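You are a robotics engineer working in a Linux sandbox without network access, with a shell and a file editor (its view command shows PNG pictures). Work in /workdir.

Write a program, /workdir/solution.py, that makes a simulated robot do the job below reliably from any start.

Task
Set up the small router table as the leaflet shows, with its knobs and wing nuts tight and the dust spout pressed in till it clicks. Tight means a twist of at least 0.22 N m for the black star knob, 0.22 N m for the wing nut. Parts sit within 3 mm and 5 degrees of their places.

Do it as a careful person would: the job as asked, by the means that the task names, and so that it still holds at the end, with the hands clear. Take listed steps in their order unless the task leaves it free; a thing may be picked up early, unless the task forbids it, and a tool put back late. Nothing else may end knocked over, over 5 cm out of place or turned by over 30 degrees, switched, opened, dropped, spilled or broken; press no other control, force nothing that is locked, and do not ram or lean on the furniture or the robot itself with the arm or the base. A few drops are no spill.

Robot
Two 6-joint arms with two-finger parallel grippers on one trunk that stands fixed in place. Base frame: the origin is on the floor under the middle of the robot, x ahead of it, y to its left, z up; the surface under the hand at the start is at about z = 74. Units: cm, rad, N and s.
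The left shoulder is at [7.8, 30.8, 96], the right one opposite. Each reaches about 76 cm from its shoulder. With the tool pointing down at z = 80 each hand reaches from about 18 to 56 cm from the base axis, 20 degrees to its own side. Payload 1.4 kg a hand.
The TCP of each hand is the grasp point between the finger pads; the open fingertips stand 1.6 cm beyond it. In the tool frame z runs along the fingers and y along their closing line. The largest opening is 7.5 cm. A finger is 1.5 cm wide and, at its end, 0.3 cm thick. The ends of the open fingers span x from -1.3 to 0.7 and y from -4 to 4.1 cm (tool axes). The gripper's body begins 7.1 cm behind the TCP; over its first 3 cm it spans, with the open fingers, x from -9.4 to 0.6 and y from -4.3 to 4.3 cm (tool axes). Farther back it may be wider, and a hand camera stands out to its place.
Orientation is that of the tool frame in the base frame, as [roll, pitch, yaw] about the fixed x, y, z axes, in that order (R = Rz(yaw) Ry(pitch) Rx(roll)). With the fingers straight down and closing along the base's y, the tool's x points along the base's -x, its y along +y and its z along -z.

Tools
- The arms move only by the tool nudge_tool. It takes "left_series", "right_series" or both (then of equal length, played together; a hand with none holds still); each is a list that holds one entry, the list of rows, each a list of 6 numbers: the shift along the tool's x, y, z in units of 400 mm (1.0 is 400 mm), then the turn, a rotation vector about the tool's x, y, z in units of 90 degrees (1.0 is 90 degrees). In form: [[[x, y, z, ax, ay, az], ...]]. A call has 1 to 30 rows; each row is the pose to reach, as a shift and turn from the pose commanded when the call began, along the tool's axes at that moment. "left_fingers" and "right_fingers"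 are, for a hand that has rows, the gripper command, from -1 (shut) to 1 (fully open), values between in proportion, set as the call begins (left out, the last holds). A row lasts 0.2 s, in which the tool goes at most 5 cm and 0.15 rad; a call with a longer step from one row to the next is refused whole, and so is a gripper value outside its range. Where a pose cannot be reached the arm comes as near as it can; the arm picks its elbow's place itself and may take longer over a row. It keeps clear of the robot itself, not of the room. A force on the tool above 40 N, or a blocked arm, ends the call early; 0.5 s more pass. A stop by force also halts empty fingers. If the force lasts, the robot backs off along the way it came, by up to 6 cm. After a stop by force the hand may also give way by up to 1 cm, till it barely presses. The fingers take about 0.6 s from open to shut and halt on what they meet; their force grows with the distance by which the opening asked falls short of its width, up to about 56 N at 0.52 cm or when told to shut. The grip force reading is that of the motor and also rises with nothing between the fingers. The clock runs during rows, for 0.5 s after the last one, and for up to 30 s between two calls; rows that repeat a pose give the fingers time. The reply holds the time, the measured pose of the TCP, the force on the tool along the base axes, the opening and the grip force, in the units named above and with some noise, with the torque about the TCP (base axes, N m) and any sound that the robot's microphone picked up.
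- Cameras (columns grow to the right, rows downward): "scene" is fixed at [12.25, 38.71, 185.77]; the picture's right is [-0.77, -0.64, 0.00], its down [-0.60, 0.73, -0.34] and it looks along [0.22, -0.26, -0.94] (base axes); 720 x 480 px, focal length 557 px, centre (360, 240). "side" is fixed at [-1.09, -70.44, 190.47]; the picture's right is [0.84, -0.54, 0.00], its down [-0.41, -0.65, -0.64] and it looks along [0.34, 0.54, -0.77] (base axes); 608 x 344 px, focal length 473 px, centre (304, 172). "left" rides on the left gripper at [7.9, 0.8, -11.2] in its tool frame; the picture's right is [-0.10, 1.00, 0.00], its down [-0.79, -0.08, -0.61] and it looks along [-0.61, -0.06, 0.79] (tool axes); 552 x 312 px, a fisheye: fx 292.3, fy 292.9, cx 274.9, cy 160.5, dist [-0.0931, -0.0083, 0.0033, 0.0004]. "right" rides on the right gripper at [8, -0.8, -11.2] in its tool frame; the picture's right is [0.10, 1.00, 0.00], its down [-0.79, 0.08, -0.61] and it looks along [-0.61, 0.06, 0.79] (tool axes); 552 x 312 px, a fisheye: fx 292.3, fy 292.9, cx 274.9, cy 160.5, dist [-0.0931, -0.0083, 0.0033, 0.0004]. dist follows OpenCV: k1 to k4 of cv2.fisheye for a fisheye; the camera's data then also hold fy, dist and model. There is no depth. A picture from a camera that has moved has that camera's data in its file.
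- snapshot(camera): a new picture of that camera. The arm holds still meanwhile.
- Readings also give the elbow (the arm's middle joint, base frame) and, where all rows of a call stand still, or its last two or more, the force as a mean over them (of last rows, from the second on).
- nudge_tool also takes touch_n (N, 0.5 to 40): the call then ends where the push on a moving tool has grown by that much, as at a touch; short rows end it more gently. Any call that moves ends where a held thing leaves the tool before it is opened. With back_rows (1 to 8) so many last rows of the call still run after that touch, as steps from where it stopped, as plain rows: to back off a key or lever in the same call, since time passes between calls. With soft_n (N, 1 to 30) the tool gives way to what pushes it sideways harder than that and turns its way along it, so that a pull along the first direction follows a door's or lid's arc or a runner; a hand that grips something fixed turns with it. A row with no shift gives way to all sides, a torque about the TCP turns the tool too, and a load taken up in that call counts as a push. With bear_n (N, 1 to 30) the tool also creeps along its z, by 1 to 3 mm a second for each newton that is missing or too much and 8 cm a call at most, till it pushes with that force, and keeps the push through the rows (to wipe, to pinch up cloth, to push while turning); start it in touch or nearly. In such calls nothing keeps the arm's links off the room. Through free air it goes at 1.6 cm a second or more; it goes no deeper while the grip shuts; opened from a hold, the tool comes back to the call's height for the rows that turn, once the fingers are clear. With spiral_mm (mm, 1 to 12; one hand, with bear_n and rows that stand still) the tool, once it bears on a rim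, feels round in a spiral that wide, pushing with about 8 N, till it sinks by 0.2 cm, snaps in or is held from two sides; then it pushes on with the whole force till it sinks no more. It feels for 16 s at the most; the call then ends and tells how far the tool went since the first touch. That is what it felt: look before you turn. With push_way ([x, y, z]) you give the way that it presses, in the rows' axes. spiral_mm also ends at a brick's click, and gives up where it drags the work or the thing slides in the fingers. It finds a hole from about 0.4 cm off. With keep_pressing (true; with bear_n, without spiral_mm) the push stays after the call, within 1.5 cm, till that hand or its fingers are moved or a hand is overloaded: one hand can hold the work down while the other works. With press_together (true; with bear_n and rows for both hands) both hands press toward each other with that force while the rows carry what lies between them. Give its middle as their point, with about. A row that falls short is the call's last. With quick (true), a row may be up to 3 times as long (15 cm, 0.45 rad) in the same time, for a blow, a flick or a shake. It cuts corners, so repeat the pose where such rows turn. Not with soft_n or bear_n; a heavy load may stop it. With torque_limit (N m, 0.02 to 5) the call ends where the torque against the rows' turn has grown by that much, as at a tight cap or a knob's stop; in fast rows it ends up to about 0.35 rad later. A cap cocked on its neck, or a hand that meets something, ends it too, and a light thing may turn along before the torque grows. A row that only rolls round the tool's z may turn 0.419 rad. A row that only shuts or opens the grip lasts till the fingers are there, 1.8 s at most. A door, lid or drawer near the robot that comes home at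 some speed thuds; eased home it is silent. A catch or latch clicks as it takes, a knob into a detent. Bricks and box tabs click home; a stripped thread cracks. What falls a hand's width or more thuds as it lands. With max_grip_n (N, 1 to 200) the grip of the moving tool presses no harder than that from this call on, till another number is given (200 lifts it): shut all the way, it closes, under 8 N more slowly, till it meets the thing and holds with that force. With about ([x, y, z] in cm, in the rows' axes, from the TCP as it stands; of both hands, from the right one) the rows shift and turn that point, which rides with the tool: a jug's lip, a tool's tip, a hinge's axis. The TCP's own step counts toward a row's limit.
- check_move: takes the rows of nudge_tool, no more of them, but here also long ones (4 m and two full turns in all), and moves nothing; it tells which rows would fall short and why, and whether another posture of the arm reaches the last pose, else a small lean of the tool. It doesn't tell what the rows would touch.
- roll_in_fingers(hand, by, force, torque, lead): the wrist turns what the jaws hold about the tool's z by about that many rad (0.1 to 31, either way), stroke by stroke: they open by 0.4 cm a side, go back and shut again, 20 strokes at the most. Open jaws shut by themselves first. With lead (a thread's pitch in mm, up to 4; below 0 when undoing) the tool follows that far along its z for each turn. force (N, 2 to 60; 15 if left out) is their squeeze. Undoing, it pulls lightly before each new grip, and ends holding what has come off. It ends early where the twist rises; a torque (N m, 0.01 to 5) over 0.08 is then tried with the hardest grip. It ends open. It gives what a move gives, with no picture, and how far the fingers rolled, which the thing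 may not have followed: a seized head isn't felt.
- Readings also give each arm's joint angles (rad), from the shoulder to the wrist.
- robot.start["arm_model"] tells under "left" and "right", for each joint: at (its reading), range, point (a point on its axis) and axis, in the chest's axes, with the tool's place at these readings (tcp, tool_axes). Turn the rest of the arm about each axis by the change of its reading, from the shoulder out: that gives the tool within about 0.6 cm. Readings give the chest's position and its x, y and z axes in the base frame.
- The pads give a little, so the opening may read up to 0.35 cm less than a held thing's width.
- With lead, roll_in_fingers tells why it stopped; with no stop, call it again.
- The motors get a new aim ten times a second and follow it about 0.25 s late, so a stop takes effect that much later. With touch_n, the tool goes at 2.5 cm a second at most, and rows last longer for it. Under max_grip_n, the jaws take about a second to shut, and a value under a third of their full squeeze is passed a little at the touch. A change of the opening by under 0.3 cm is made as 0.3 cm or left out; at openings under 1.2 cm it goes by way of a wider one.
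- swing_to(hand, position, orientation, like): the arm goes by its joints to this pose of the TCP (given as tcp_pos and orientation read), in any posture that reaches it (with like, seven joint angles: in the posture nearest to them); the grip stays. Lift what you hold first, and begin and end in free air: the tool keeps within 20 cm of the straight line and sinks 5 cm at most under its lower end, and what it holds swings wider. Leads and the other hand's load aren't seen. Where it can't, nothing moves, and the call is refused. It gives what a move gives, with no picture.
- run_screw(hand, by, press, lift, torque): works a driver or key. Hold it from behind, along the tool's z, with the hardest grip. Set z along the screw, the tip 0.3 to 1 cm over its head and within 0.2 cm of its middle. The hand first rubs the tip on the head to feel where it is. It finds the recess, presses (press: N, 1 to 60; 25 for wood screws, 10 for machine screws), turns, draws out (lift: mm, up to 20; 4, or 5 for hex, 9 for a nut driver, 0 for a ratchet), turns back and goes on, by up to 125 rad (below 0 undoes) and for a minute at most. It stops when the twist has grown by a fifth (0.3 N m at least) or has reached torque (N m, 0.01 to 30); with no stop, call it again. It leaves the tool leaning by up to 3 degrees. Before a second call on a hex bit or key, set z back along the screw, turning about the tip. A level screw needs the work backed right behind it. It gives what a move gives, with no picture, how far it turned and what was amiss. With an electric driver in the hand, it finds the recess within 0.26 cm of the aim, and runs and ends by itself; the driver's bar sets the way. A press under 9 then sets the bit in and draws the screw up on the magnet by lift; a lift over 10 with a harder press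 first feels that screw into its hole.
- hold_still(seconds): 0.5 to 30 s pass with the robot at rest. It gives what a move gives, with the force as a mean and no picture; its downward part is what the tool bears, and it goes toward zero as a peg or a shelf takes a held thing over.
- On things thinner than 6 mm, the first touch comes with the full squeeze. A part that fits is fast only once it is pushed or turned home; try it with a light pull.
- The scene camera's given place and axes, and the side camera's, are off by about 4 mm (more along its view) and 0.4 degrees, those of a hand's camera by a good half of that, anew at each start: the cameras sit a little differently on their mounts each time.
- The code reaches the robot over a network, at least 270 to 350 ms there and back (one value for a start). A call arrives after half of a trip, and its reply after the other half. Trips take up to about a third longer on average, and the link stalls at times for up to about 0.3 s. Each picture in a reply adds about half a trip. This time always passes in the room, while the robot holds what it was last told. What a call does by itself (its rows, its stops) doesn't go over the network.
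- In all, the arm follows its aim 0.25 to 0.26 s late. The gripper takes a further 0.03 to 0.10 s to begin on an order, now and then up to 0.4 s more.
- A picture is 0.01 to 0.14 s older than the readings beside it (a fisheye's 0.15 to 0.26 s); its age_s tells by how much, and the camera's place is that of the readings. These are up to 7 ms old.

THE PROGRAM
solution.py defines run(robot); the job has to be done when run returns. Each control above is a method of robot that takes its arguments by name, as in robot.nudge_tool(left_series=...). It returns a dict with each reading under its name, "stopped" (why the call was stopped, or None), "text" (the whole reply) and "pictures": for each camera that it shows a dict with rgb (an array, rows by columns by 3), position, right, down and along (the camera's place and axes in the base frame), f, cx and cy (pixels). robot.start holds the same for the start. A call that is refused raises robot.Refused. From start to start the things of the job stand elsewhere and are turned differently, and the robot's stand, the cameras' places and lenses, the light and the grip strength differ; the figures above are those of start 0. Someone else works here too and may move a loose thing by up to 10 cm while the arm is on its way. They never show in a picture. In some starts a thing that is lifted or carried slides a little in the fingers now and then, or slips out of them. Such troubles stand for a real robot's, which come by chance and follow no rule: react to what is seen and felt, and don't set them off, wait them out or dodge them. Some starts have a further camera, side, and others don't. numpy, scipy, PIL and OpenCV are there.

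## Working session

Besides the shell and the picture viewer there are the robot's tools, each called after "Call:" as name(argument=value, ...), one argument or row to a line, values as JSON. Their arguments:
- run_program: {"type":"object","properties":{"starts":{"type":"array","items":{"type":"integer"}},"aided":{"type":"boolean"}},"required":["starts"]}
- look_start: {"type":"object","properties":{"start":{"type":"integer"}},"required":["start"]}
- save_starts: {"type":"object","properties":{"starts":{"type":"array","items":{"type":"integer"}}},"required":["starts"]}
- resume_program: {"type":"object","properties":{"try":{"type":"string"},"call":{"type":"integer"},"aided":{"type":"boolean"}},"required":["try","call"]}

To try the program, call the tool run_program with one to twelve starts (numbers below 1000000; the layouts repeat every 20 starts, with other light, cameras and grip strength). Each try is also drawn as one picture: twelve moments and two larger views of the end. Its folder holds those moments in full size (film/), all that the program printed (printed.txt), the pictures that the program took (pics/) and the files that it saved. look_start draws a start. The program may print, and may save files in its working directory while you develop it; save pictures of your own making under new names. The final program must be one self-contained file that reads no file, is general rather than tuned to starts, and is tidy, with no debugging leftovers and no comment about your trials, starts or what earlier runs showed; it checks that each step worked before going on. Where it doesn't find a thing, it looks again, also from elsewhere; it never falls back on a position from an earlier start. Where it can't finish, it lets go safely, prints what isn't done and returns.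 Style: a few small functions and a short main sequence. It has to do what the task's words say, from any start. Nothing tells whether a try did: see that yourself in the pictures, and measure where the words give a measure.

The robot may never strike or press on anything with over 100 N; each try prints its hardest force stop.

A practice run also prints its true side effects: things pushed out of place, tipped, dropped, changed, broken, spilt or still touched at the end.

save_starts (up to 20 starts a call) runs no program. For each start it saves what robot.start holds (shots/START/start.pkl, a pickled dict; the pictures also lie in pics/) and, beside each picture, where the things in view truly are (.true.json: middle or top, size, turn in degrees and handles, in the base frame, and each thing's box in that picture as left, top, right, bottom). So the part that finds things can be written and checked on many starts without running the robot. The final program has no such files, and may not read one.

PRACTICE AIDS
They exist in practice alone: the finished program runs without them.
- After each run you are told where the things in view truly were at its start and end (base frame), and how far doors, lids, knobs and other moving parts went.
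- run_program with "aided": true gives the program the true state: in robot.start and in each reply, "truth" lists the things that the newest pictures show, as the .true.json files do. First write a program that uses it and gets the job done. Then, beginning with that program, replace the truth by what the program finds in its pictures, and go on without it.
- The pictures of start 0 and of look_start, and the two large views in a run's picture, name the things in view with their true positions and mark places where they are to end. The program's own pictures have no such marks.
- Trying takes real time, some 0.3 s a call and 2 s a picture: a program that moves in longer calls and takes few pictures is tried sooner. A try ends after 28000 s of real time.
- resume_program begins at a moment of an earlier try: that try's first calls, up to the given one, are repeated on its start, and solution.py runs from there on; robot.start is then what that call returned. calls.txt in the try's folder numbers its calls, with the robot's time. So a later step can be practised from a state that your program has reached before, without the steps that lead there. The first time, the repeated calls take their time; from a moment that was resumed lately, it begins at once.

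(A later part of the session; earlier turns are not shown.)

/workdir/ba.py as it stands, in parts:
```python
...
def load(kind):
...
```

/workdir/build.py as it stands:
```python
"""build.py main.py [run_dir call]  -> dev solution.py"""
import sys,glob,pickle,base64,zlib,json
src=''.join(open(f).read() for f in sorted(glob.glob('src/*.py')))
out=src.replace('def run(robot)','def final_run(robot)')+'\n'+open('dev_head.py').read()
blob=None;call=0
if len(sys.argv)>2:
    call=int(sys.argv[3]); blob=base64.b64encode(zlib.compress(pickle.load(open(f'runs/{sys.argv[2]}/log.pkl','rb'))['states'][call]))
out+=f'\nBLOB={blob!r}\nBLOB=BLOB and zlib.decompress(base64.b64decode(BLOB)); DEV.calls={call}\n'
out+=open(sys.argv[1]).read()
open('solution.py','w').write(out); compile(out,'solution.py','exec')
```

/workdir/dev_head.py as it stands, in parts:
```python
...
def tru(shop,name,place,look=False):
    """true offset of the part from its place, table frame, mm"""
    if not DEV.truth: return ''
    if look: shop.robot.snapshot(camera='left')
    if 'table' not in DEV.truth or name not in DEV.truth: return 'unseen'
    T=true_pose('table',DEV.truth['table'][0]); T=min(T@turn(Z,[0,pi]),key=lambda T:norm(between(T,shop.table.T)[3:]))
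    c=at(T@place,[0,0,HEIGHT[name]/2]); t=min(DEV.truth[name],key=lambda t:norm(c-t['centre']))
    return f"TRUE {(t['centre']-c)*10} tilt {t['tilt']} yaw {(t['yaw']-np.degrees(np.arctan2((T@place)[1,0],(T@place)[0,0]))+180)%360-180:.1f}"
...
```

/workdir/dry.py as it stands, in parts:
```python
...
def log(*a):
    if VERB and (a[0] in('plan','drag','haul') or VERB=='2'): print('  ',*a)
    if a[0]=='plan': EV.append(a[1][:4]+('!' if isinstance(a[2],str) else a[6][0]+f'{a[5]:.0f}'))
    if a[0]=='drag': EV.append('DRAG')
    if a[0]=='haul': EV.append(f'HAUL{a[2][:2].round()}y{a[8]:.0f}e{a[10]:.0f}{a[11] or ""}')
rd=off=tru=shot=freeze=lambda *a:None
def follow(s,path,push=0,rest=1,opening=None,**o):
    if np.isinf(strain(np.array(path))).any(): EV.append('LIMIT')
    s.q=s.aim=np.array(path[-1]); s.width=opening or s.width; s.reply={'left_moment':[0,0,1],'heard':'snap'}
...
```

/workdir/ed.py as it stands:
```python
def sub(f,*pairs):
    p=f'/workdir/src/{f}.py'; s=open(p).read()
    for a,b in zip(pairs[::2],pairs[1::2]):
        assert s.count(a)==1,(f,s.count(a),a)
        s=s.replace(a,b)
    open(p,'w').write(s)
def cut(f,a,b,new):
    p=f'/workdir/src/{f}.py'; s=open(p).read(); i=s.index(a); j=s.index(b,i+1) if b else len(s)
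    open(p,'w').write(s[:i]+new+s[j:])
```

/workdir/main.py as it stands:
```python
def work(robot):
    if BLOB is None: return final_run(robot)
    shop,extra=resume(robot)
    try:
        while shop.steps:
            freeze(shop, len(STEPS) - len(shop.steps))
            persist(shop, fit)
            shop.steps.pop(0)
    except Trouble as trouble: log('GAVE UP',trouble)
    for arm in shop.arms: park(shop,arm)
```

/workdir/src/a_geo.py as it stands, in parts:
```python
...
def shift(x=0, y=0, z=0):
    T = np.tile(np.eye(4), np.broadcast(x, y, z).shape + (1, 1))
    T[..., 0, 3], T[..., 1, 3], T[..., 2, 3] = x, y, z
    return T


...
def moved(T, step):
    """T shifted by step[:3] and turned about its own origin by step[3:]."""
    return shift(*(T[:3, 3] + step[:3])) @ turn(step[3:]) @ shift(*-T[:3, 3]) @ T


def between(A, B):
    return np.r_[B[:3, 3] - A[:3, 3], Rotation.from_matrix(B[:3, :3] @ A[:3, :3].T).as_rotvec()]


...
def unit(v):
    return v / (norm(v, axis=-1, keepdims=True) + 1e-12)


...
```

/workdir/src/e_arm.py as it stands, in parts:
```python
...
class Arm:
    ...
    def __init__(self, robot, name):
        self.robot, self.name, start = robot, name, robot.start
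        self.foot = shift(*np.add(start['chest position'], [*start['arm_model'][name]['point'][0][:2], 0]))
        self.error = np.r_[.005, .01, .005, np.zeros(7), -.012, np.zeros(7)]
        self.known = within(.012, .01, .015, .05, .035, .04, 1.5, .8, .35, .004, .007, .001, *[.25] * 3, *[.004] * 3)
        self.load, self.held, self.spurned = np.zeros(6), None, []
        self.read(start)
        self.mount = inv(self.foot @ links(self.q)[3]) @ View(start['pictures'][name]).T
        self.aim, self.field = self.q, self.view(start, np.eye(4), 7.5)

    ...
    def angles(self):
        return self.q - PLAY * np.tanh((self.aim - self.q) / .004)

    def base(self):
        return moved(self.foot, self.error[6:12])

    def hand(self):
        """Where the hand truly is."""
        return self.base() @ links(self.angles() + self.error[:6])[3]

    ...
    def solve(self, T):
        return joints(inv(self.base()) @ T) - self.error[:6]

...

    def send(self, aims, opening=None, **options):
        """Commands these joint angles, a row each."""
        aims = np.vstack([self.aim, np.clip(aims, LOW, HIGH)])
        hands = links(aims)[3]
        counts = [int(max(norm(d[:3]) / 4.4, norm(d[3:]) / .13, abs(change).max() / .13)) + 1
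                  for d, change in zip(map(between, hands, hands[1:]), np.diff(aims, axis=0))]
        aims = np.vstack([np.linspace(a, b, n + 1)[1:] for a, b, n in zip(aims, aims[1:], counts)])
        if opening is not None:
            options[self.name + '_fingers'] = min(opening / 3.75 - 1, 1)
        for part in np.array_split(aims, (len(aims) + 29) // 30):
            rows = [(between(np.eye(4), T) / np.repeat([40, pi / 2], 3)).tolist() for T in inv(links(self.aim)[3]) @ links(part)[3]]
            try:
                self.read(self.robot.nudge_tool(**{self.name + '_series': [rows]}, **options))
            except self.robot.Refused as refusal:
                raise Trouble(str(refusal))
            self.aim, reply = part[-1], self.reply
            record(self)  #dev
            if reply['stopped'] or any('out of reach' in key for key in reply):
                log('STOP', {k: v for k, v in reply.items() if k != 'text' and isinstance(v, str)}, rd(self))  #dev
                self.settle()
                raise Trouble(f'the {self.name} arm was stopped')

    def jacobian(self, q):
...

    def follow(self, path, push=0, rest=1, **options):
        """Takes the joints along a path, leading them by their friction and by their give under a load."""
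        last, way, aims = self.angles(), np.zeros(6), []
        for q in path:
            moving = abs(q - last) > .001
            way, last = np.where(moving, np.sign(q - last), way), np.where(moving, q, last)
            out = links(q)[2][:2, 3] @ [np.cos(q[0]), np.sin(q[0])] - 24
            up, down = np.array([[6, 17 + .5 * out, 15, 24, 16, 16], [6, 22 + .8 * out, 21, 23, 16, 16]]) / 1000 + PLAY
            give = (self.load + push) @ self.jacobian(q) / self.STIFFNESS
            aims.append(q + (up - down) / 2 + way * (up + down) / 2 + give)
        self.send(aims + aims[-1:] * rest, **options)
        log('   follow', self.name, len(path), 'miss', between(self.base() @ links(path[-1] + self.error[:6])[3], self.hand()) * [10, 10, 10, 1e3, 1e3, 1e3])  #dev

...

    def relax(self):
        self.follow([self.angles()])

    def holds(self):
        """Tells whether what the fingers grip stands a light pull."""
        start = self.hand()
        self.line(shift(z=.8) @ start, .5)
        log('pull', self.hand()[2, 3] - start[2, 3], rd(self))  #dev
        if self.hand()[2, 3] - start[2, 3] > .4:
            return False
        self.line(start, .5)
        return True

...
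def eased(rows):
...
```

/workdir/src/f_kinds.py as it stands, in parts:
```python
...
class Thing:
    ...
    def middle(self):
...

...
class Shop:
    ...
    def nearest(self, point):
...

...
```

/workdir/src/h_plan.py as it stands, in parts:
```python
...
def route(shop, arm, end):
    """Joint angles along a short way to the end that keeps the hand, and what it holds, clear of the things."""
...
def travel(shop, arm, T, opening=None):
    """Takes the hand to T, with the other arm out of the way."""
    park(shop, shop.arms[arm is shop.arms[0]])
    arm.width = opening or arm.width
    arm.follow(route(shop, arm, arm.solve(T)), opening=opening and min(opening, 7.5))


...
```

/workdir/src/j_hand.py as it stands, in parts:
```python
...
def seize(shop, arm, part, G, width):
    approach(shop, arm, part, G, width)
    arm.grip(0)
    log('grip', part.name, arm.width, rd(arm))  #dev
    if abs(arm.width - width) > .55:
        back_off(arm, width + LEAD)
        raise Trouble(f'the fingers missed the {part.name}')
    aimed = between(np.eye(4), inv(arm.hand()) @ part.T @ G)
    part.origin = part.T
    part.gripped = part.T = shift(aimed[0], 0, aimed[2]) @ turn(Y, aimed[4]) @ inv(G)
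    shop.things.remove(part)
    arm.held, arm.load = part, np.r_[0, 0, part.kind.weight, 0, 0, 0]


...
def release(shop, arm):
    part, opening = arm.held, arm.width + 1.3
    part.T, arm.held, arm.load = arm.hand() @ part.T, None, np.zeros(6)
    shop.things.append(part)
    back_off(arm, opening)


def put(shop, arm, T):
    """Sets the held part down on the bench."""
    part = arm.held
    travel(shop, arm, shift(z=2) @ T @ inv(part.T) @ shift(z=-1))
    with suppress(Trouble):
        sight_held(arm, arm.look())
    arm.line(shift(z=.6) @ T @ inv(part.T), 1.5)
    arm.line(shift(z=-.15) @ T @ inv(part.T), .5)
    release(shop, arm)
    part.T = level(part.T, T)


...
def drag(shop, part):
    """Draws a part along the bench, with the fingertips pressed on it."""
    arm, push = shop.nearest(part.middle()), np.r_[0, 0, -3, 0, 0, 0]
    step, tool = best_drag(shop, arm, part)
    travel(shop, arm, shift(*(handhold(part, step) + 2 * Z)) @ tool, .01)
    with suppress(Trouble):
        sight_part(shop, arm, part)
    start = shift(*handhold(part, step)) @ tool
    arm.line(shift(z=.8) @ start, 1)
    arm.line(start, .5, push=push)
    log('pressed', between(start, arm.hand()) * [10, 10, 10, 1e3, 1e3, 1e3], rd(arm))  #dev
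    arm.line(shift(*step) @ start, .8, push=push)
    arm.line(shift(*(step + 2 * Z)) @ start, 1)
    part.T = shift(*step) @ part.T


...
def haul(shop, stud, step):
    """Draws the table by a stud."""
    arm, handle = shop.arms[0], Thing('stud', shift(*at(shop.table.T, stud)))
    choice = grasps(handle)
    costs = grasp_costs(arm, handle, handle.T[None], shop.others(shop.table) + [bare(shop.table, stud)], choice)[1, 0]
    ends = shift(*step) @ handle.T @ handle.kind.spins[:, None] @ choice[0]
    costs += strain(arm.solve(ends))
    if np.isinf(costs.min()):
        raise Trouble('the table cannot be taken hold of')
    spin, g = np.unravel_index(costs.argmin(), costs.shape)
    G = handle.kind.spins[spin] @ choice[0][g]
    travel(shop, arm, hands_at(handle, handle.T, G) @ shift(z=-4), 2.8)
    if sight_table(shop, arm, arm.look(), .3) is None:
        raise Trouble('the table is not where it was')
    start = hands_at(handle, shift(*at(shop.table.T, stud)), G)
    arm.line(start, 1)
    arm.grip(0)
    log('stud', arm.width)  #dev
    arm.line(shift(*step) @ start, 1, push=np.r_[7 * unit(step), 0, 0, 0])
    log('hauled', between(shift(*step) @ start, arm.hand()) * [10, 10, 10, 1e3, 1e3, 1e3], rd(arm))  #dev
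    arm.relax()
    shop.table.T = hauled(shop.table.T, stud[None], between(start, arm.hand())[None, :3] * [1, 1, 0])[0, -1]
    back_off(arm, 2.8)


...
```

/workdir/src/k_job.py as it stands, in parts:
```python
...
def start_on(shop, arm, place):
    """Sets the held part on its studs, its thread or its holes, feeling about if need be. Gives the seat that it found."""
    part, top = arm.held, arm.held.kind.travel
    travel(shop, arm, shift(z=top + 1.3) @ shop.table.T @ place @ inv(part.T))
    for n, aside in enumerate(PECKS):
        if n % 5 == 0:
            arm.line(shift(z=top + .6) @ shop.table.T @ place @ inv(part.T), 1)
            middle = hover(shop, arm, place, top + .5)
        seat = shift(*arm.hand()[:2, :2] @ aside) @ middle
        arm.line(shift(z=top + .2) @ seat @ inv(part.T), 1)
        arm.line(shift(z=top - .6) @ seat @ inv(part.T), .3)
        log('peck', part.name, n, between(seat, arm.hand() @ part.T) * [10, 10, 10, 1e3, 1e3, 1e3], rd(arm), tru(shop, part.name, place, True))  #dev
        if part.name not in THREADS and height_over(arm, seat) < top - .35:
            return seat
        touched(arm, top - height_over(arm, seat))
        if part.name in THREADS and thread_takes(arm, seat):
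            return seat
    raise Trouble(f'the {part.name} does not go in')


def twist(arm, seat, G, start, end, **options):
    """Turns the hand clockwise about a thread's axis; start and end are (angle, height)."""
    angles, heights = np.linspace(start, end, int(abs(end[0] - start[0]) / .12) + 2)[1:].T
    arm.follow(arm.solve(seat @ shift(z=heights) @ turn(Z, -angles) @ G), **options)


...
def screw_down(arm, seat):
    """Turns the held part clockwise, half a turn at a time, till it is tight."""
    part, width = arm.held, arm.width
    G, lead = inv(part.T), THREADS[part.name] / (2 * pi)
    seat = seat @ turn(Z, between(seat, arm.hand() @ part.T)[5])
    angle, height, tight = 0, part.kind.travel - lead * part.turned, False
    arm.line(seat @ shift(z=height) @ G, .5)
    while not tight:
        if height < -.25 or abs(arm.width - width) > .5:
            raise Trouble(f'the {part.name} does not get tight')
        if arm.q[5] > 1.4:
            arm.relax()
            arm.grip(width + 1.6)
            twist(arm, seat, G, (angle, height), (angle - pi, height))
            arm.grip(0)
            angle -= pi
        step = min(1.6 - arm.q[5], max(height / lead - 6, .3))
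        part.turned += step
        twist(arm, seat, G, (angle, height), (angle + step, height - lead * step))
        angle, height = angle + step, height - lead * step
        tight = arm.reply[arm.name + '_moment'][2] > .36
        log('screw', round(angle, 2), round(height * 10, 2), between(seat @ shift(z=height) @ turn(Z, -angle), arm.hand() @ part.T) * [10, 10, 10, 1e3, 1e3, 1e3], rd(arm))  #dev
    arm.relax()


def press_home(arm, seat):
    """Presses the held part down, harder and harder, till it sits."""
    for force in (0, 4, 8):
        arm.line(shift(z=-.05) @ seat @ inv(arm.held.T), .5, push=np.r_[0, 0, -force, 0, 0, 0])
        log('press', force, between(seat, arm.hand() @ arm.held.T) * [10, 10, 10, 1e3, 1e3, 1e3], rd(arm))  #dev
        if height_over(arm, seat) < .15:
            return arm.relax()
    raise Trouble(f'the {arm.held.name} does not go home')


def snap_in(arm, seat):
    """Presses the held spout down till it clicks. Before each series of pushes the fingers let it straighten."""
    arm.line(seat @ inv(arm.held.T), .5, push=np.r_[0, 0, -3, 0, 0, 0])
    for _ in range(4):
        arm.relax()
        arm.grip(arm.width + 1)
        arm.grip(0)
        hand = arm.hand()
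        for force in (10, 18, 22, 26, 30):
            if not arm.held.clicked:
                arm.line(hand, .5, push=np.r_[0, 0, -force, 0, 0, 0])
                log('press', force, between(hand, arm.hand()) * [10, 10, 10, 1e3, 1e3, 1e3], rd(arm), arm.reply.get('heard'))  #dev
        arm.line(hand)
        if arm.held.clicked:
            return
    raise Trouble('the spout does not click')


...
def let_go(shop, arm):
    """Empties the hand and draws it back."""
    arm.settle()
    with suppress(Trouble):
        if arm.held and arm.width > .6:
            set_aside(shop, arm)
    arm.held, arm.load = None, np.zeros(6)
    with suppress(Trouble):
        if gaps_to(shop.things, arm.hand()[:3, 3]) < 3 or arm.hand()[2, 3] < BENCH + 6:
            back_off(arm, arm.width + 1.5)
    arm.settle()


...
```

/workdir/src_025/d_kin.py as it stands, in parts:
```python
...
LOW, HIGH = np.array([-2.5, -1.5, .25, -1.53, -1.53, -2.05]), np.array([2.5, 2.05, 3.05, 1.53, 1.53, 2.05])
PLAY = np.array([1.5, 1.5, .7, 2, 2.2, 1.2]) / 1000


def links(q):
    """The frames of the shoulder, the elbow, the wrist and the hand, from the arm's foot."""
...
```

```bash
cd /workdir && cat > /tmp/e.py <<'E'
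from ed import *
cut('e_arm', "    def follow(self", "    def relax(self)", '''    def follow(self, path, push=0 * Z, opening=None):
        """Takes the joints along a path, leading them by their friction and by their give under a load.
        Gives the way that each joint went last."""
        last, way, aims = self.angles(), np.zeros(6), []
        force = push + Z * (self.held.kind.weight if self.held else 0)
        for q in path:
            moving = abs(q - last) > .001
            way, last = np.where(moving, np.sign(q - last), way), np.where(moving, q, last)
            out = links(q)[2][:2, 3] @ [np.cos(q[0]), np.sin(q[0])] - 24
            up, down = self.friction + np.outer([.0005, .0008], np.eye(6)[1]) * out
            aims.append(q + (up - down) / 2 + way * (up + down) / 2 + force @ self.jacobian(q)[:3] / self.STIFFNESS)
        self.send(aims + aims[-1:], opening)
        log('   follow', self.name, len(path), 'miss', between(self.base() @ links(path[-1] + self.error[:6])[3], self.hand()) * [10, 10, 10, 1e3, 1e3, 1e3])  #dev
        return way

    def straight(self, T, speed):
        """The joints' path that takes the hand straight to T, at about so many cm a row."""
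        start = self.hand()
        step = between(start, T)
        shares = eased(max(norm(step[:3]), 30 * norm(step[3:])) / speed)
        return self.solve(np.array([moved(start, step * share) for share in shares]))

    def line(self, T, speed=3):
        """Moves the hand through free air, and learns the joints' friction from how far they fall short."""
        path, start = self.straight(T, speed), self.angles()
        way = self.follow(path) * (abs(path[-1] - start) > .005)
        self.friction += .3 * ((path[-1] - self.angles()) * way).clip(-.01, .01) * [way > 0, way < 0]
        self.friction = self.friction.clip(.5 * FRICTION, 1.5 * FRICTION)

    def press(self, T, push=0 * Z, speed=.5):
        """Moves the hand where it meets something, adding a push."""
        self.follow(self.straight(T, speed), push)

''')
sub('e_arm', "self.load, self.held, self.spurned = np.zeros(6), None, []", "self.friction, self.held, self.spurned = FRICTION.copy(), None, []",
 "self.line(shift(z=.8) @ start, .5)", "self.press(shift(z=.8) @ start)", "self.line(start, .5)", "self.press(start)",
 "def send(self, aims, opening=None, **options):", "def send(self, aims, opening):",
 """        if opening is not None:
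            options[self.name + '_fingers'] = min(opening / 3.75 - 1, 1)
""", """        fingers = {} if opening is None else {self.name + '_fingers': min(opening / 3.75 - 1, 1)}
""", "[rows]}, **options))", "[rows]}, **fingers))")
sub('d_kin', "PLAY = np.array([1.5, 1.5, .7, 2, 2.2, 1.2]) / 1000\n", """PLAY = np.array([1.5, 1.5, .7, 2, 2.2, 1.2]) / 1000
FRICTION = np.array([[7.5, 18, 15, 22, 20, 15], [7.5, 23, 22, 23, 19, 15]]) / 1000  # how far the joints trail, each way
""")
sub('j_hand', "arm.line(shift(z=-.15) @ T @ inv(part.T), .5)", "arm.press(shift(z=-.15) @ T @ inv(part.T))",
 "arm, push = shop.nearest(part.middle()), np.r_[0, 0, -3, 0, 0, 0]", "arm = shop.nearest(part.middle())",
 "arm.line(start, .5, push=push)", "arm.press(start, -3 * Z)", "arm.line(shift(*step) @ start, .8, push=push)", "arm.press(shift(*step) @ start, -3 * Z, .8)",
 "arm.line(shift(*step) @ start, 1, push=np.r_[7 * unit(step), 0, 0, 0])", "arm.press(shift(*step) @ start, 7 * unit(step), 1)",
 "arm.held, arm.load = part, np.r_[0, 0, part.kind.weight, 0, 0, 0]", "arm.held = part",
 "part.T, arm.held, arm.load = arm.hand() @ part.T, None, np.zeros(6)", "part.T, arm.held = arm.hand() @ part.T, None")
sub('k_job', "arm.line(shift(z=top - .6) @ seat @ inv(part.T), .3)", "arm.press(shift(z=top - .6) @ seat @ inv(part.T), speed=.3)",
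 "start, end, **options):", "start, end):", "@ G), **options)", "@ G))",
 "arm.line(seat @ shift(z=height) @ G, .5)", "arm.press(seat @ shift(z=height) @ G)",
 "arm.line(shift(z=-.05) @ seat @ inv(arm.held.T), .5, push=np.r_[0, 0, -force, 0, 0, 0])", "arm.press(shift(z=-.05) @ seat @ inv(arm.held.T), -force * Z)",
 "arm.line(seat @ inv(arm.held.T), .5, push=np.r_[0, 0, -3, 0, 0, 0])", "arm.press(seat @ inv(arm.held.T), -3 * Z)",
 "arm.line(hand, .5, push=np.r_[0, 0, -force, 0, 0, 0])", "arm.press(hand, -force * Z)", "        arm.line(hand)\n", "        arm.press(hand)\n",
 "arm.held, arm.load = None, np.zeros(6)", "arm.held = None",
 "rd(arm), tru(shop, part.name, place, True))", "rd(arm), tru(shop, part.name, place, True), (arm.friction * 1e3).round().ravel())")
sub('h_plan', "arm.follow(route(shop, arm, arm.solve(T)), opening=opening and min(opening, 7.5))", "arm.follow(route(shop, arm, arm.solve(T)), opening=opening)",
 "arm.width = opening or arm.width", "arm.width = min(opening or arm.width, 7.5)")
E
PYTHONPATH=. python3 /tmp/e.py; grep -n "load" src/*.py; sed -i 's/^def follow(s,path,push=0,rest=1,opening=None,\*\*o):/def follow(s,path,push=0,opening=None):/; s/'"'heard':'snap'}"'$/'"'heard':'snap'}; return np.zeros(6)"'/' dry.py; time python3 dry.py 11
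```

```text
src/e_arm.py:114:        """Takes the joints along a path, leading them by their friction and by their give under a load.
11 fencl2 fencl2 washl2 washr5 washl2 knobl2 knobr3 knobl2 spou! spou! spou! spou! DRAG spou! spou! spou! spou! DRAG spoul7 spoul4 spoul2 risel2 feat! feat! feat! feat! DRAG feat! feat! feat! feat! DRAG featl2 nutl5 nutl2 nutr6 nutl2 guarl3 blocl4 blocl2 101s
real	1m41.335s
user	3m1.711s
sys	0m6.358s
```

```bash
cd /workdir && python3 build.py main.py
```

```text
(no output)
```

Call:
run_program(
  starts=[0,2,3,5,6,7,8,10,11,13,17,19],
  aided=true,
)

```text
start 0: the program ran to its end; ended at 2616 s after 943 calls; force stops 0; side effects: none; picture: runs/028_start0/film.png
truly, at the start (base frame, cm): small router table middle [46.2, 12.2, 79.6], turned -87.0 degrees; router fence middle [43.1, 36.5, 76.4], turned 0.0 degrees; orange bit guard middle [55.1, -30.9, 75.3], turned 141.0 degrees; red stop block middle [37.9, -12.8, 75.8], turned -45.0 degrees; wooden riser middle [34.7, 46.5, 74.6], turned -21.0 degrees; yellow featherboard middle [51.5, 57.8, 74.6], turned 5.0 degrees; thick white washer middle [44.6, -14.5, 74.4], turned -84.0 degrees; thick white washer middle [69.5, -16.1, 74.4], turned -118.0 degrees; black dust spout middle [61.8, 51.1, 75.9], turned 178.0 degrees; black star knob middle [37.5, -27.7, 75.3], turned 117.0 degrees; wing nut middle [37.4, -19.2, 74.7], turned 59.0 degrees; black star knob middle [45.5, -31.2, 75.3], turned -180.0 degrees; wing nut middle [30.5, -14.4, 74.7], turned 149.0 degrees
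truly, at the end (base frame, cm): small router table middle [39.6, 17.0, 79.6], turned -90.0 degrees; router fence middle [44.9, 17.0, 84.6], turned -90.0 degrees; orange bit guard middle [39.6, 17.0, 87.6], turned -90.0 degrees; red stop block middle [36.4, 29.5, 82.8], turned 90.0 degrees; wooden riser middle [31.9, 17.1, 82.8], turned -90.0 degrees; yellow featherboard middle [33.2, 17.0, 84.0], turned -90.0 degrees; thick white washer middle [46.8, 28.0, 83.8], turned 97.0 degrees; black dust spout middle [44.8, 17.0, 87.2], turned -168.0 degrees; black star knob middle [46.7, 6.0, 85.5], turned 141.0 degrees; wing nut middle [32.0, 20.5, 85.7], turned 89.0 degrees; black star knob middle [46.8, 28.0, 85.5], turned 81.0 degrees; wing nut middle [32.0, 13.5, 85.7], turned 101.0 degrees; green hose plug middle [30.5, 79.4, 74.7], turned 90.0 degrees

start 2: the program ran to its end; ended at 2632 s after 927 calls; force stops 0; side effects: rt stop is still touched; rt fence is still touched; picture: runs/028_start2/film.png
truly, at the start (base frame, cm): small router table middle [35.3, 16.8, 79.6], turned -92.0 degrees; router fence middle [37.6, 41.8, 76.4], turned 1.0 degrees; orange bit guard middle [53.3, -17.9, 76.1], turned -151.0 degrees; red stop block middle [29.1, -7.9, 75.8], turned -37.0 degrees; wooden riser middle [37.4, 71.4, 74.6], turned -172.0 degrees; yellow featherboard middle [48.4, 62.0, 74.6], turned -158.0 degrees; thick white washer middle [51.4, 10.4, 74.4], turned -52.0 degrees; thick white washer middle [22.3, -4.4, 74.4], turned -9.0 degrees; black dust spout middle [61.8, 56.2, 75.9], turned 148.0 degrees; black star knob middle [37.0, -11.2, 75.3], turned -117.0 degrees; wing nut middle [51.4, -29.5, 74.7], turned -52.0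 degrees; black star knob middle [32.0, -19.6, 75.3], turned 45.0 degrees; wing nut middle [25.6, -18.3, 74.7], turned 177.0 degrees; router table leaflet middle [64.3, 17.0, 96.3], turned -90.0 degrees
truly, at the end (base frame, cm): small router table middle [32.4, 16.6, 79.6], turned -91.0 degrees; router fence middle [37.6, 16.5, 84.6], turned -91.0 degrees; orange bit guard middle [32.3, 16.6, 87.6], turned -91.0 degrees; red stop block middle [29.3, 29.2, 83.5], turned 89.0 degrees; wooden riser middle [24.7, 16.7, 82.8], turned 89.0 degrees; yellow featherboard middle [26.0, 16.7, 84.0], turned -91.0 degrees; thick white washer middle [39.7, 27.5, 83.8], turned 75.0 degrees; black dust spout middle [37.5, 16.5, 87.2], turned -147.0 degrees; black star knob middle [39.4, 5.5, 85.5], turned -39.0 degrees; wing nut middle [24.8, 20.2, 85.7], turned 99.0 degrees; black star knob middle [39.7, 27.5, 85.5], turned 79.0 degrees; wing nut middle [24.7, 13.2, 85.7], turned 89.0 degrees; router table leaflet middle [65.0, 16.9, 96.3], turned -90.0 degrees

start 3: the program ran to its end; ended at 1642 s after 583 calls; force stops 0; side effects: none; picture: runs/028_start3/film.png
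truly, at the start (base frame, cm): small router table middle [48.6, 16.2, 79.6], turned -87.0 degrees; router fence middle [48.8, 40.9, 76.4], turned 2.0 degrees; orange bit guard middle [48.4, -14.7, 75.3], turned 61.0 degrees; red stop block middle [60.9, -26.9, 75.8], turned 64.0 degrees; wooden riser middle [38.2, 69.0, 74.6], turned 130.0 degrees; yellow featherboard middle [57.3, 54.0, 74.6], turned -85.0 degrees; thick white washer middle [40.6, -16.1, 74.4], turned -98.0 degrees; thick white washer middle [35.6, -6.0, 74.4], turned 91.0 degrees; black dust spout middle [39.8, 50.4, 75.9], turned -20.0 degrees; black star knob middle [45.0, -6.4, 75.3], turned -84.0 degrees; wing nut middle [32.8, -0.5, 74.7], turned 109.0 degrees; black star knob middle [45.8, -26.5, 75.3], turned -122.0 degrees; wing nut middle [37.3, -26.1, 74.7], turned -76.0 degrees
truly, at the end (base frame, cm): small router table middle [42.8, 22.6, 79.6], turned -98.0 degrees; router fence middle [48.1, 22.0, 84.6], turned -98.0 degrees; orange bit guard middle [48.4, -14.7, 75.3], turned 61.0 degrees; red stop block middle [60.9, -26.9, 75.8], turned 64.0 degrees; wooden riser middle [35.2, 23.7, 82.8], turned -98.0 degrees; yellow featherboard middle [53.6, 45.4, 74.6], turned -82.0 degrees; thick white washer middle [51.4, 32.5, 83.8], turned -105.0 degrees; black dust spout middle [48.0, 22.0, 87.2], turned 97.0 degrees; black star knob middle [48.4, 10.8, 85.5], turned -107.0 degrees; wing nut middle [32.8, -0.5, 74.7], turned 109.0 degrees; black star knob middle [51.4, 32.5, 85.5], turned -47.0 degrees; wing nut middle [37.3, -26.1, 74.7], turned -76.0 degrees; green hose plug middle [35.5, 84.4, 74.7], turned 90.0 degrees; yellow hose plug middle [43.3, 88.4, 74.7], turned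 90.0 degrees

start 5: the program ran to its end; ended at 1501 s after 440 calls; force stops 0; side effects: rt wing0 on the floor; picture: runs/028_start5/film.png
truly, at the start (base frame, cm): small router table middle [46.9, 14.6, 79.6], turned -91.0 degrees; router fence middle [52.7, 44.1, 76.4], turned 16.0 degrees; orange bit guard middle [49.0, -24.0, 75.3], turned 162.0 degrees; red stop block middle [64.0, -16.7, 75.4], turned -139.0 degrees; wooden riser middle [40.0, 66.8, 74.6], turned 121.0 degrees; yellow featherboard middle [50.6, 60.9, 74.6], turned 76.0 degrees; thick white washer middle [36.7, -21.1, 74.4], turned -146.0 degrees; thick white washer middle [43.2, -11.3, 74.4], turned 144.0 degrees; black dust spout middle [66.4, 59.8, 75.9], turned -80.0 degrees; black star knob middle [37.6, -7.9, 75.3], turned 1.0 degrees; wing nut middle [30.4, 8.1, 74.7], turned 87.0 degrees; black star knob middle [61.0, -27.3, 75.3], turned -76.0 degrees; wing nut middle [72.1, -11.5, 74.7], turned -131.0 degrees
truly, at the end (base frame, cm): small router table middle [42.8, 21.4, 79.6], turned -103.0 degrees; router fence middle [48.0, 20.3, 84.6], turned -103.0 degrees; orange bit guard middle [49.0, -24.0, 75.3], turned 162.0 degrees; red stop block middle [64.0, -16.7, 75.4], turned -139.0 degrees; wooden riser middle [40.0, 66.8, 74.6], turned 121.0 degrees; yellow featherboard middle [50.6, 60.9, 74.6], turned 76.0 degrees; black dust spout middle [79.3, 60.6, 75.9], turned -54.0 degrees; black star knob middle [47.4, 9.1, 85.5], turned 13.0 degrees; black star knob middle [52.2, 30.6, 85.5], turned 8.0 degrees; wing nut middle [72.1, -11.5, 74.7], turned -131.0 degrees; yellow hose plug middle [43.3, 88.4, 74.7], turned 90.0 degrees; router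 table leaflet middle [74.3, 17.0, 96.3], turned -90.0 degrees; green hose plug middle [35.5, 84.4, 74.7], turned 90.0 degrees; white hose plug middle [51.1, 95.4, 74.7], turned 90.0 degrees

start 6: the program ran to its end; ended at 1851 s after 647 calls; force stops 0; side effects: none; picture: runs/028_start6/film.png
truly, at the start (base frame, cm): small router table middle [50.3, 14.7, 79.6], turned 91.0 degrees; router fence middle [48.2, 40.6, 76.4], turned -174.0 degrees; orange bit guard middle [39.8, -34.1, 75.3], turned 66.0 degrees; red stop block middle [64.4, -18.9, 75.4], turned -38.0 degrees; wooden riser middle [44.6, 52.9, 74.6], turned 171.0 degrees; yellow featherboard middle [65.6, 58.3, 74.6], turned 130.0 degrees; thick white washer middle [34.4, -17.8, 74.4], turned -42.0 degrees; thick white washer middle [52.6, -32.5, 74.4], turned 151.0 degrees; black dust spout middle [72.5, 42.9, 75.9], turned 57.0 degrees; black star knob middle [42.3, -23.1, 75.3], turned 125.0 degrees; wing nut middle [63.6, -7.5, 74.7], turned -82.0 degrees; black star knob middle [44.9, -10.8, 75.3], turned 164.0 degrees; wing nut middle [36.7, -6.5, 74.7], turned 13.0 degrees
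truly, at the end (base frame, cm): small router table middle [44.6, 15.5, 79.6], turned 106.0 degrees; router fence middle [39.5, 14.0, 84.6], turned 106.0 degrees; orange bit guard middle [39.8, -34.1, 75.3], turned 66.0 degrees; red stop block middle [64.4, -18.9, 75.4], turned -38.0 degrees; wooden riser middle [51.9, 17.6, 82.8], turned 106.0 degrees; yellow featherboard middle [50.8, 17.3, 84.0], turned 106.0 degrees; thick white washer middle [34.6, 24.1, 83.8], turned -41.0 degrees; thick white washer middle [40.7, 2.9, 83.8], turned 53.0 degrees; black dust spout middle [39.6, 14.1, 87.2], turned 142.0 degrees; black star knob middle [40.7, 2.9, 85.5], turned -24.0 degrees; wing nut middle [63.6, -7.5, 74.7], turned -82.0 degrees; black star knob middle [34.6, 24.1, 85.5], turned -144.0 degrees; wing nut middle [36.8, -6.7, 74.6], turned 12.0 degrees; green hose plug middle [35.5, 79.4, 74.7], turned 90.0 degrees; router table leaflet middle [74.3, 12.0, 96.3], turned -90.0 degrees

start 7: the program ran to its end; ended at 2393 s after 848 calls; force stops 0; side effects: none; picture: runs/028_start7/film.png
truly, at the start (base frame, cm): small router table middle [49.9, 24.1, 79.6], turned -87.0 degrees; router fence middle [49.1, 47.2, 76.4], turned -1.0 degrees; orange bit guard middle [39.8, -21.1, 75.3], turned -126.0 degrees; red stop block middle [63.9, -21.1, 75.8], turned -20.0 degrees; wooden riser middle [40.9, 68.2, 74.6], turned 80.0 degrees; yellow featherboard middle [52.5, 62.7, 74.6], turned -110.0 degrees; thick white washer middle [50.7, -8.1, 74.4], turned -106.0 degrees; thick white washer middle [34.2, 5.9, 74.4], turned 132.0 degrees; black dust spout middle [62.6, 60.6, 75.9], turned 179.0 degrees; black star knob middle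 [44.5, -5.6, 75.3], turned -49.0 degrees; wing nut middle [36.1, -3.7, 74.7], turned 97.0 degrees; black star knob middle [47.9, 3.0, 75.3], turned 65.0 degrees; wing nut middle [44.6, -13.4, 74.7], turned -75.0 degrees
truly, at the end (base frame, cm): small router table middle [45.0, 27.3, 79.6], turned -89.0 degrees; router fence middle [50.4, 27.4, 84.6], turned -89.0 degrees; orange bit guard middle [45.1, 27.3, 87.6], turned -89.0 degrees; red stop block middle [41.6, 39.8, 82.8], turned 91.0 degrees; wooden riser middle [37.4, 27.3, 82.8], turned -89.0 degrees; yellow featherboard middle [38.6, 27.3, 84.0], turned -89.0 degrees; black dust spout middle [50.3, 27.4, 87.2], turned 166.0 degrees; black star knob middle [52.0, 38.5, 85.5], turned 22.0 degrees; wing nut middle [37.5, 23.7, 85.7], turned -92.0 degrees; black star knob middle [52.4, 16.5, 85.5], turned 25.0 degrees; wing nut middle [37.4, 30.7, 85.7], turned -97.0 degrees

start 8: the program ran to its end; ended at 771 s after 208 calls; force stops 3, the hardest at 40 N; side effects: none; picture: runs/028_start8/film.png
truly, at the start (base frame, cm): small router table middle [46.4, 17.2, 79.6], turned -91.0 degrees; router fence middle [50.3, 42.9, 76.4], turned 10.0 degrees; orange bit guard middle [42.3, -25.7, 75.3], turned -104.0 degrees; red stop block middle [49.8, -9.9, 75.8], turned 164.0 degrees; wooden riser middle [48.9, 68.6, 74.6], turned -89.0 degrees; yellow featherboard middle [76.0, 48.4, 74.6], turned -101.0 degrees; thick white washer middle [70.4, -24.5, 74.4], turned -54.0 degrees; thick white washer middle [71.1, -8.0, 74.4], turned -54.0 degrees; black dust spout middle [38.0, 56.2, 75.9], turned -57.0 degrees; black star knob middle [49.4, -3.0, 75.3], turned 179.0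 degrees; wing nut middle [52.8, -22.4, 74.7], turned 178.0 degrees; black star knob middle [42.4, -7.3, 75.3], turned -129.0 degrees; wing nut middle [40.4, -14.3, 74.7], turned 137.0 degrees
truly, at the end (base frame, cm): small router table middle [43.8, 20.8, 79.6], turned -92.0 degrees; router fence middle [49.1, 20.6, 84.6], turned -92.0 degrees; orange bit guard middle [42.3, -25.7, 75.3], turned -104.0 degrees; red stop block middle [49.8, -9.9, 75.8], turned 164.0 degrees; wooden riser middle [48.9, 68.6, 74.6], turned -89.0 degrees; yellow featherboard middle [76.0, 48.4, 74.6], turned -101.0 degrees; thick white washer middle [70.4, -24.5, 74.4], turned -54.0 degrees; thick white washer middle [69.4, -11.7, 74.4], turned -53.0 degrees; black dust spout middle [38.0, 56.2, 75.9], turned -57.0 degrees; black star knob middle [49.4, -3.0, 75.3], turned 179.0 degrees; wing nut middle [52.8, -22.4, 74.7], turned 178.0 degrees; black star knob middle [42.4, -7.3, 75.3], turned -129.0 degrees; wing nut middle [40.4, -14.3, 74.7], turned 137.0 degrees; router table leaflet middle [74.3, 17.0, 96.3], turned -90.0 degrees

start 10: the program ran to its end; ended at 2472 s after 873 calls; force stops 0; side effects: none; picture: runs/028_start10/film.png
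truly, at the start (base frame, cm): small router table middle [49.6, 27.5, 79.6], turned -84.0 degrees; router fence middle [48.6, 51.9, 76.4], turned 0.0 degrees; orange bit guard middle [47.8, -4.5, 75.3], turned 51.0 degrees; red stop block middle [37.8, -21.4, 75.8], turned -125.0 degrees; wooden riser middle [39.0, 63.0, 74.6], turned -153.0 degrees; yellow featherboard middle [63.0, 77.8, 74.6], turned -156.0 degrees; thick white washer middle [43.9, 6.7, 74.4], turned 166.0 degrees; thick white washer middle [35.8, -9.7, 74.4], turned 137.0 degrees; black dust spout middle [73.1, 59.6, 75.9], turned 25.0 degrees; black star knob middle [46.1, -15.5, 75.3], turned 97.0 degrees; wing nut middle [53.1, -19.3, 74.7], turned -28.0 degrees; black star knob middle [32.4, 6.7, 75.3], turned -100.0 degrees; wing nut middle [67.4, -6.5, 74.7], turned 159.0 degrees
truly, at the end (base frame, cm): small router table middle [45.0, 26.4, 79.6], turned -96.0 degrees; router fence middle [50.3, 25.8, 84.6], turned -96.0 degrees; orange bit guard middle [45.0, 26.4, 87.6], turned -96.0 degrees; red stop block middle [43.0, 39.1, 82.8], turned 84.0 degrees; wooden riser middle [37.5, 27.1, 82.8], turned 84.0 degrees; yellow featherboard middle [38.6, 27.0, 84.0], turned -95.0 degrees; thick white washer middle [51.0, 14.7, 83.8], turned 90.0 degrees; thick white washer middle [53.2, 36.6, 83.8], turned -89.0 degrees; black dust spout middle [50.2, 25.8, 87.2], turned 89.0 degrees; black star knob middle [53.2, 36.6, 85.5], turned 134.0 degrees; wing nut middle [37.1, 23.7, 85.7], turned -93.0 degrees; black star knob middle [51.1, 14.7, 85.5], turned -57.0 degrees; wing nut middle [37.8, 30.6, 85.7], turned -84.0 degrees

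start 11: the program ran to its end; ended at 1513 s after 440 calls; force stops 1, the hardest at 40 N; side effects: none; picture: runs/028_start11/film.png
truly, at the start (base frame, cm): small router table middle [44.8, 32.2, 79.6], turned -84.0 degrees; router fence middle [50.1, 58.3, 76.4], turned 7.0 degrees; orange bit guard middle [44.7, -3.2, 75.3], turned 122.0 degrees; red stop block middle [63.1, 9.5, 75.8], turned -171.0 degrees; wooden riser middle [36.2, 74.2, 74.6], turned 59.0 degrees; yellow featherboard middle [48.7, 77.5, 74.6], turned -56.0 degrees; thick white washer middle [44.6, -6.3, 74.4], turned -24.0 degrees; thick white washer middle [33.8, 8.5, 74.4], turned -107.0 degrees; black dust spout middle [72.4, 65.0, 75.9], turned -51.0 degrees; black star knob middle [47.3, 8.3, 75.3], turned 99.0 degrees; wing nut middle [35.1, -4.0, 74.7], turned -42.0 degrees; black star knob middle [49.2, -12.9, 75.3], turned 91.0 degrees; wing nut middle [35.4, -14.9, 74.7], turned -23.0 degrees
truly, at the end (base frame, cm): small router table middle [44.7, 32.2, 79.6], turned -83.0 degrees; router fence middle [50.0, 32.8, 84.6], turned -83.0 degrees; orange bit guard middle [37.8, 5.8, 75.3], turned -158.0 degrees; red stop block middle [63.1, 9.5, 75.8], turned -171.0 degrees; wooden riser middle [36.2, 74.2, 74.6], turned 59.0 degrees; yellow featherboard middle [48.7, 77.5, 74.6], turned -56.0 degrees; black dust spout middle [82.6, 70.1, 75.9], turned -153.0 degrees; black star knob middle [53.2, 22.1, 85.5], turned 32.0 degrees; wing nut middle [35.1, -4.0, 74.7], turned -42.0 degrees; black star knob middle [50.6, 44.0, 85.5], turned 157.0 degrees; wing nut middle [35.4, -14.9, 74.7], turned -23.0 degrees; router table leaflet middle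 [74.3, 32.0, 96.3], turned -90.0 degrees

start 13: the program ran to its end; ended at 3352 s after 1156 calls; force stops 0; side effects: none; picture: runs/028_start13/film.png
truly, at the start (base frame, cm): small router table middle [55.0, 26.7, 79.6], turned -95.0 degrees; router fence middle [63.8, 60.4, 76.4], turned 90.0 degrees; orange bit guard middle [44.4, -10.7, 75.3], turned -128.0 degrees; red stop block middle [45.1, 1.5, 75.8], turned -111.0 degrees; wooden riser middle [49.4, 71.3, 74.6], turned -6.0 degrees; yellow featherboard middle [47.0, 55.1, 74.6], turned 78.0 degrees; thick white washer middle [48.1, -4.4, 74.4], turned -146.0 degrees; thick white washer middle [47.2, -19.4, 74.4], turned 118.0 degrees; black dust spout middle [38.5, 50.3, 75.9], turned -11.0 degrees; black star knob middle [38.3, 21.9, 75.3], turned 29.0 degrees; wing nut middle [54.4, -16.7, 74.7], turned -95.0 degrees; black star knob middle [53.1, 3.9, 75.3], turned 48.0 degrees; wing nut middle [57.9, -10.2, 74.7], turned -126.0 degrees
truly, at the end (base frame, cm): small router table middle [43.8, 23.7, 79.6], turned -86.0 degrees; router fence middle [49.0, 24.1, 84.6], turned -86.0 degrees; orange bit guard middle [43.7, 23.7, 87.6], turned -86.0 degrees; red stop block middle [39.7, 35.9, 82.8], turned 94.0 degrees; wooden riser middle [36.2, 23.2, 82.8], turned 94.0 degrees; yellow featherboard middle [37.3, 23.3, 84.0], turned -86.0 degrees; thick white washer middle [50.2, 35.2, 83.8], turned -86.0 degrees; black dust spout middle [48.9, 24.1, 87.2], turned 18.0 degrees; black star knob middle [50.2, 35.2, 85.5], turned -94.0 degrees; wing nut middle [36.4, 19.6, 85.7], turned 105.0 degrees; black star knob middle [51.8, 13.2, 85.5], turned 28.0 degrees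; wing nut middle [35.9, 26.6, 85.7], turned -73.0 degrees

start 17: the program ran to its end; ended at 1414 s after 347 calls; force stops 0; side effects: rt fence on the floor; picture: runs/028_start17/film.png
truly, at the start (base frame, cm): small router table middle [54.5, 14.5, 79.6], turned -89.0 degrees; router fence middle [52.9, 37.8, 76.4], turned -2.0 degrees; orange bit guard middle [54.5, -14.9, 75.3], turned -20.0 degrees; red stop block middle [72.4, -22.7, 75.8], turned -175.0 degrees; wooden riser middle [46.7, 46.8, 74.6], turned 176.0 degrees; yellow featherboard middle [69.2, 54.7, 74.6], turned 151.0 degrees; thick white washer middle [39.7, 10.3, 74.4], turned -80.0 degrees; thick white washer middle [47.9, -14.7, 74.4], turned 116.0 degrees; black dust spout middle [55.1, 58.9, 75.9], turned 66.0 degrees; black star knob middle [40.4, -13.5, 75.3], turned -11.0 degrees; wing nut middle [42.5, -33.3, 74.7], turned 21.0 degrees; black star knob middle [66.9, -32.6, 75.3], turned -107.0 degrees; wing nut middle [51.9, -28.3, 74.7], turned 110.0 degrees
truly, at the end (base frame, cm): small router table middle [45.0, 24.2, 79.6], turned -92.0 degrees; router fence middle [10.6, 52.1, 2.4], turned -32.0 degrees; orange bit guard middle [54.5, -14.9, 75.3], turned -20.0 degrees; red stop block middle [72.4, -22.7, 75.8], turned -175.0 degrees; wooden riser middle [46.7, 46.8, 74.6], turned 176.0 degrees; yellow featherboard middle [69.2, 54.7, 74.6], turned 151.0 degrees; thick white washer middle [47.9, -14.7, 74.4], turned 116.0 degrees; black dust spout middle [55.1, 58.9, 75.9], turned 66.0 degrees; black star knob middle [40.4, -13.5, 75.3], turned -11.0 degrees; wing nut middle [42.5, -33.3, 74.7], turned 21.0 degrees; black star knob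 middle [66.9, -32.6, 75.3], turned -107.0 degrees; wing nut middle [51.9, -28.3, 74.7], turned 110.0 degrees; green hose plug middle [40.5, 79.4, 74.7], turned 90.0 degrees; yellow hose plug middle [48.3, 83.4, 74.7], turned 90.0 degrees; white hose plug middle [56.1, 90.4, 74.7], turned 90.0 degrees

start 19: the program ran to its end; ended at 1897 s after 463 calls; force stops 0; side effects: none; picture: runs/028_start19/film.png
truly, at the start (base frame, cm): small router table middle [49.7, 26.0, 79.6], turned -93.0 degrees; router fence middle [65.2, 56.0, 76.4], turned 177.0 degrees; orange bit guard middle [65.8, -2.4, 75.3], turned -162.0 degrees; red stop block middle [54.8, -21.7, 75.8], turned 53.0 degrees; wooden riser middle [33.0, 33.5, 74.6], turned 104.0 degrees; yellow featherboard middle [40.2, 59.5, 74.6], turned -109.0 degrees; thick white washer middle [73.8, -9.8, 74.4], turned 7.0 degrees; thick white washer middle [32.4, -23.8, 74.4], turned 42.0 degrees; black dust spout middle [50.2, 71.4, 75.9], turned -153.0 degrees; black star knob middle [40.5, -2.0, 75.3], turned 1.0 degrees; wing nut middle [35.5, 4.2, 74.7], turned 157.0 degrees; black star knob middle [49.3, -11.0, 75.3], turned 176.0 degrees; wing nut middle [66.2, -9.5, 74.7], turned -168.0 degrees
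truly, at the end (base frame, cm): small router table middle [43.8, 26.8, 79.6], turned -99.0 degrees; router fence middle [49.0, 26.0, 84.6], turned -99.0 degrees; orange bit guard middle [65.8, -2.4, 75.3], turned -162.0 degrees; red stop block middle [54.8, -21.7, 75.8], turned 53.0 degrees; wooden riser middle [48.6, 53.7, 74.6], turned 23.0 degrees; yellow featherboard middle [40.2, 59.5, 74.6], turned -109.0 degrees; thick white washer middle [78.5, -2.1, 74.4], turned 17.0 degrees; thick white washer middle [49.2, 14.9, 83.8], turned 84.0 degrees; black dust spout middle [50.2, 71.4, 75.9], turned -153.0 degrees; black star knob middle [40.5, -2.0, 75.3], turned 1.0 degrees; wing nut middle [35.5, 4.2, 74.7], turned 157.0 degrees; black star knob middle [49.3, -11.0, 75.3], turned 176.0 degrees; wing nut middle [66.2, -9.5, 74.7], turned -168.0 degrees; green hose plug middle [35.5, 89.4, 74.7], turned 90.0 degrees; yellow hose plug middle [43.3, 93.4, 74.7], turned 90.0 degrees
```

```bash
cd /workdir; for s in 0 2 3 5 6 7 8 10 11 13 17 19; do echo "== $s $(grep -c DONE runs/028_start$s/log.txt) done"; grep "TROUBLE\|HALT\|END\|GAVE\|Error" runs/028_start$s/log.txt | cut -c1-110; done
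```

```text
== 0 12 done
[41 171] TROUBLE the fence is not where it was
[61 252] TROUBLE the fingers missed the fence
[681 1906] TROUBLE the fingers missed the nut
[943 2616] END real 3481 cpu 315
== 2 11 done
[114 370] TROUBLE the washer is out of reach
[143 486] TROUBLE the fingers missed the washer
[164 556] TROUBLE the fingers missed the washer
[183 625] TROUBLE the fingers missed the washer
[207 715] TROUBLE the fingers missed the washer
[927 2632] TROUBLE the block does not go home
[927 2632] HALT troubles
[927 2632] END real 3495 cpu 380
== 3 7 done
[184 477] TROUBLE the knob is not where it was
[204 562] TROUBLE the knob is not where it was
[542 1508] TROUBLE the fingers missed the featherboard
[555 1561] TROUBLE the featherboard is not where it was
[575 1628] TROUBLE the fingers missed the featherboard
[583 1642] TROUBLE the left arm was stopped
[583 1642] HALT troubles
[583 1642] END real 2258 cpu 236
== 5 5 done
[76 244] TROUBLE the fingers missed the nut
[395 1191] TROUBLE the fingers missed the spout
[407 1259] TROUBLE the spout is out of reach
[418 1341] TROUBLE the spout is out of reach
[429 1424] TROUBLE the spout is out of reach
[440 1500] TROUBLE the spout is out of reach
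[440 1500] HALT troubles
[440 1500] END real 2379 cpu 394
== 6 8 done
[121 331] TROUBLE the fingers missed the washer
[141 401] TROUBLE the fingers missed the washer
[162 475] TROUBLE the fingers missed the washer
[181 547] TROUBLE the fingers missed the washer
[262 780] TROUBLE the knob is not where it was
[647 1851] TROUBLE the fingers missed the nut
[647 1851] HALT troubles
[647 1851] END real 2450 cpu 339
== 7 12 done
[592 1616] TROUBLE the fingers missed the nut
[645 1837] TROUBLE the left arm was stopped
[848 2393] END real 3325 cpu 281
== 8 1 done
[103 328] TROUBLE the right arm was stopped
[134 449] TROUBLE the fingers missed the washer
[158 537] TROUBLE the fingers missed the washer
[173 610] TROUBLE the washer is not where it was
[190 688] TROUBLE the right arm was stopped
[208 770] TROUBLE the right arm was stopped
[208 770] HALT troubles
[208 770] END real 1215 cpu 264
== 10 12 done
[873 2472] END real 3194 cpu 241
== 11 5 done
[365 1078] TROUBLE the left arm was stopped
[396 1242] TROUBLE the spout is lost from sight
[407 1294] TROUBLE the spout is out of reach
[418 1368] TROUBLE the spout is out of reach
[429 1444] TROUBLE the spout is out of reach
[440 1512] TROUBLE the spout is out of reach
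[440 1512] HALT troubles
[440 1512] END real 2344 cpu 394
== 13 12 done
[772 2100] TROUBLE the fingers missed the nut
[905 2645] TROUBLE the nut did not get where it should
[1156 3352] END real 4046 cpu 433
== 17 0 done
[82 229] TROUBLE the fence does not go home
[118 358] TROUBLE the fence is out of reach
[161 600] TROUBLE no fence is to be found
[347 1413] TROUBLE no fence is to be found
[347 1413] HALT troubles
[347 1413] END real 2162 cpu 541
== 19 2 done
[161 479] TROUBLE the washer is lost from sight
[463 1897] HALT troubles
[463 1897] END real 5870 cpu 3571
```

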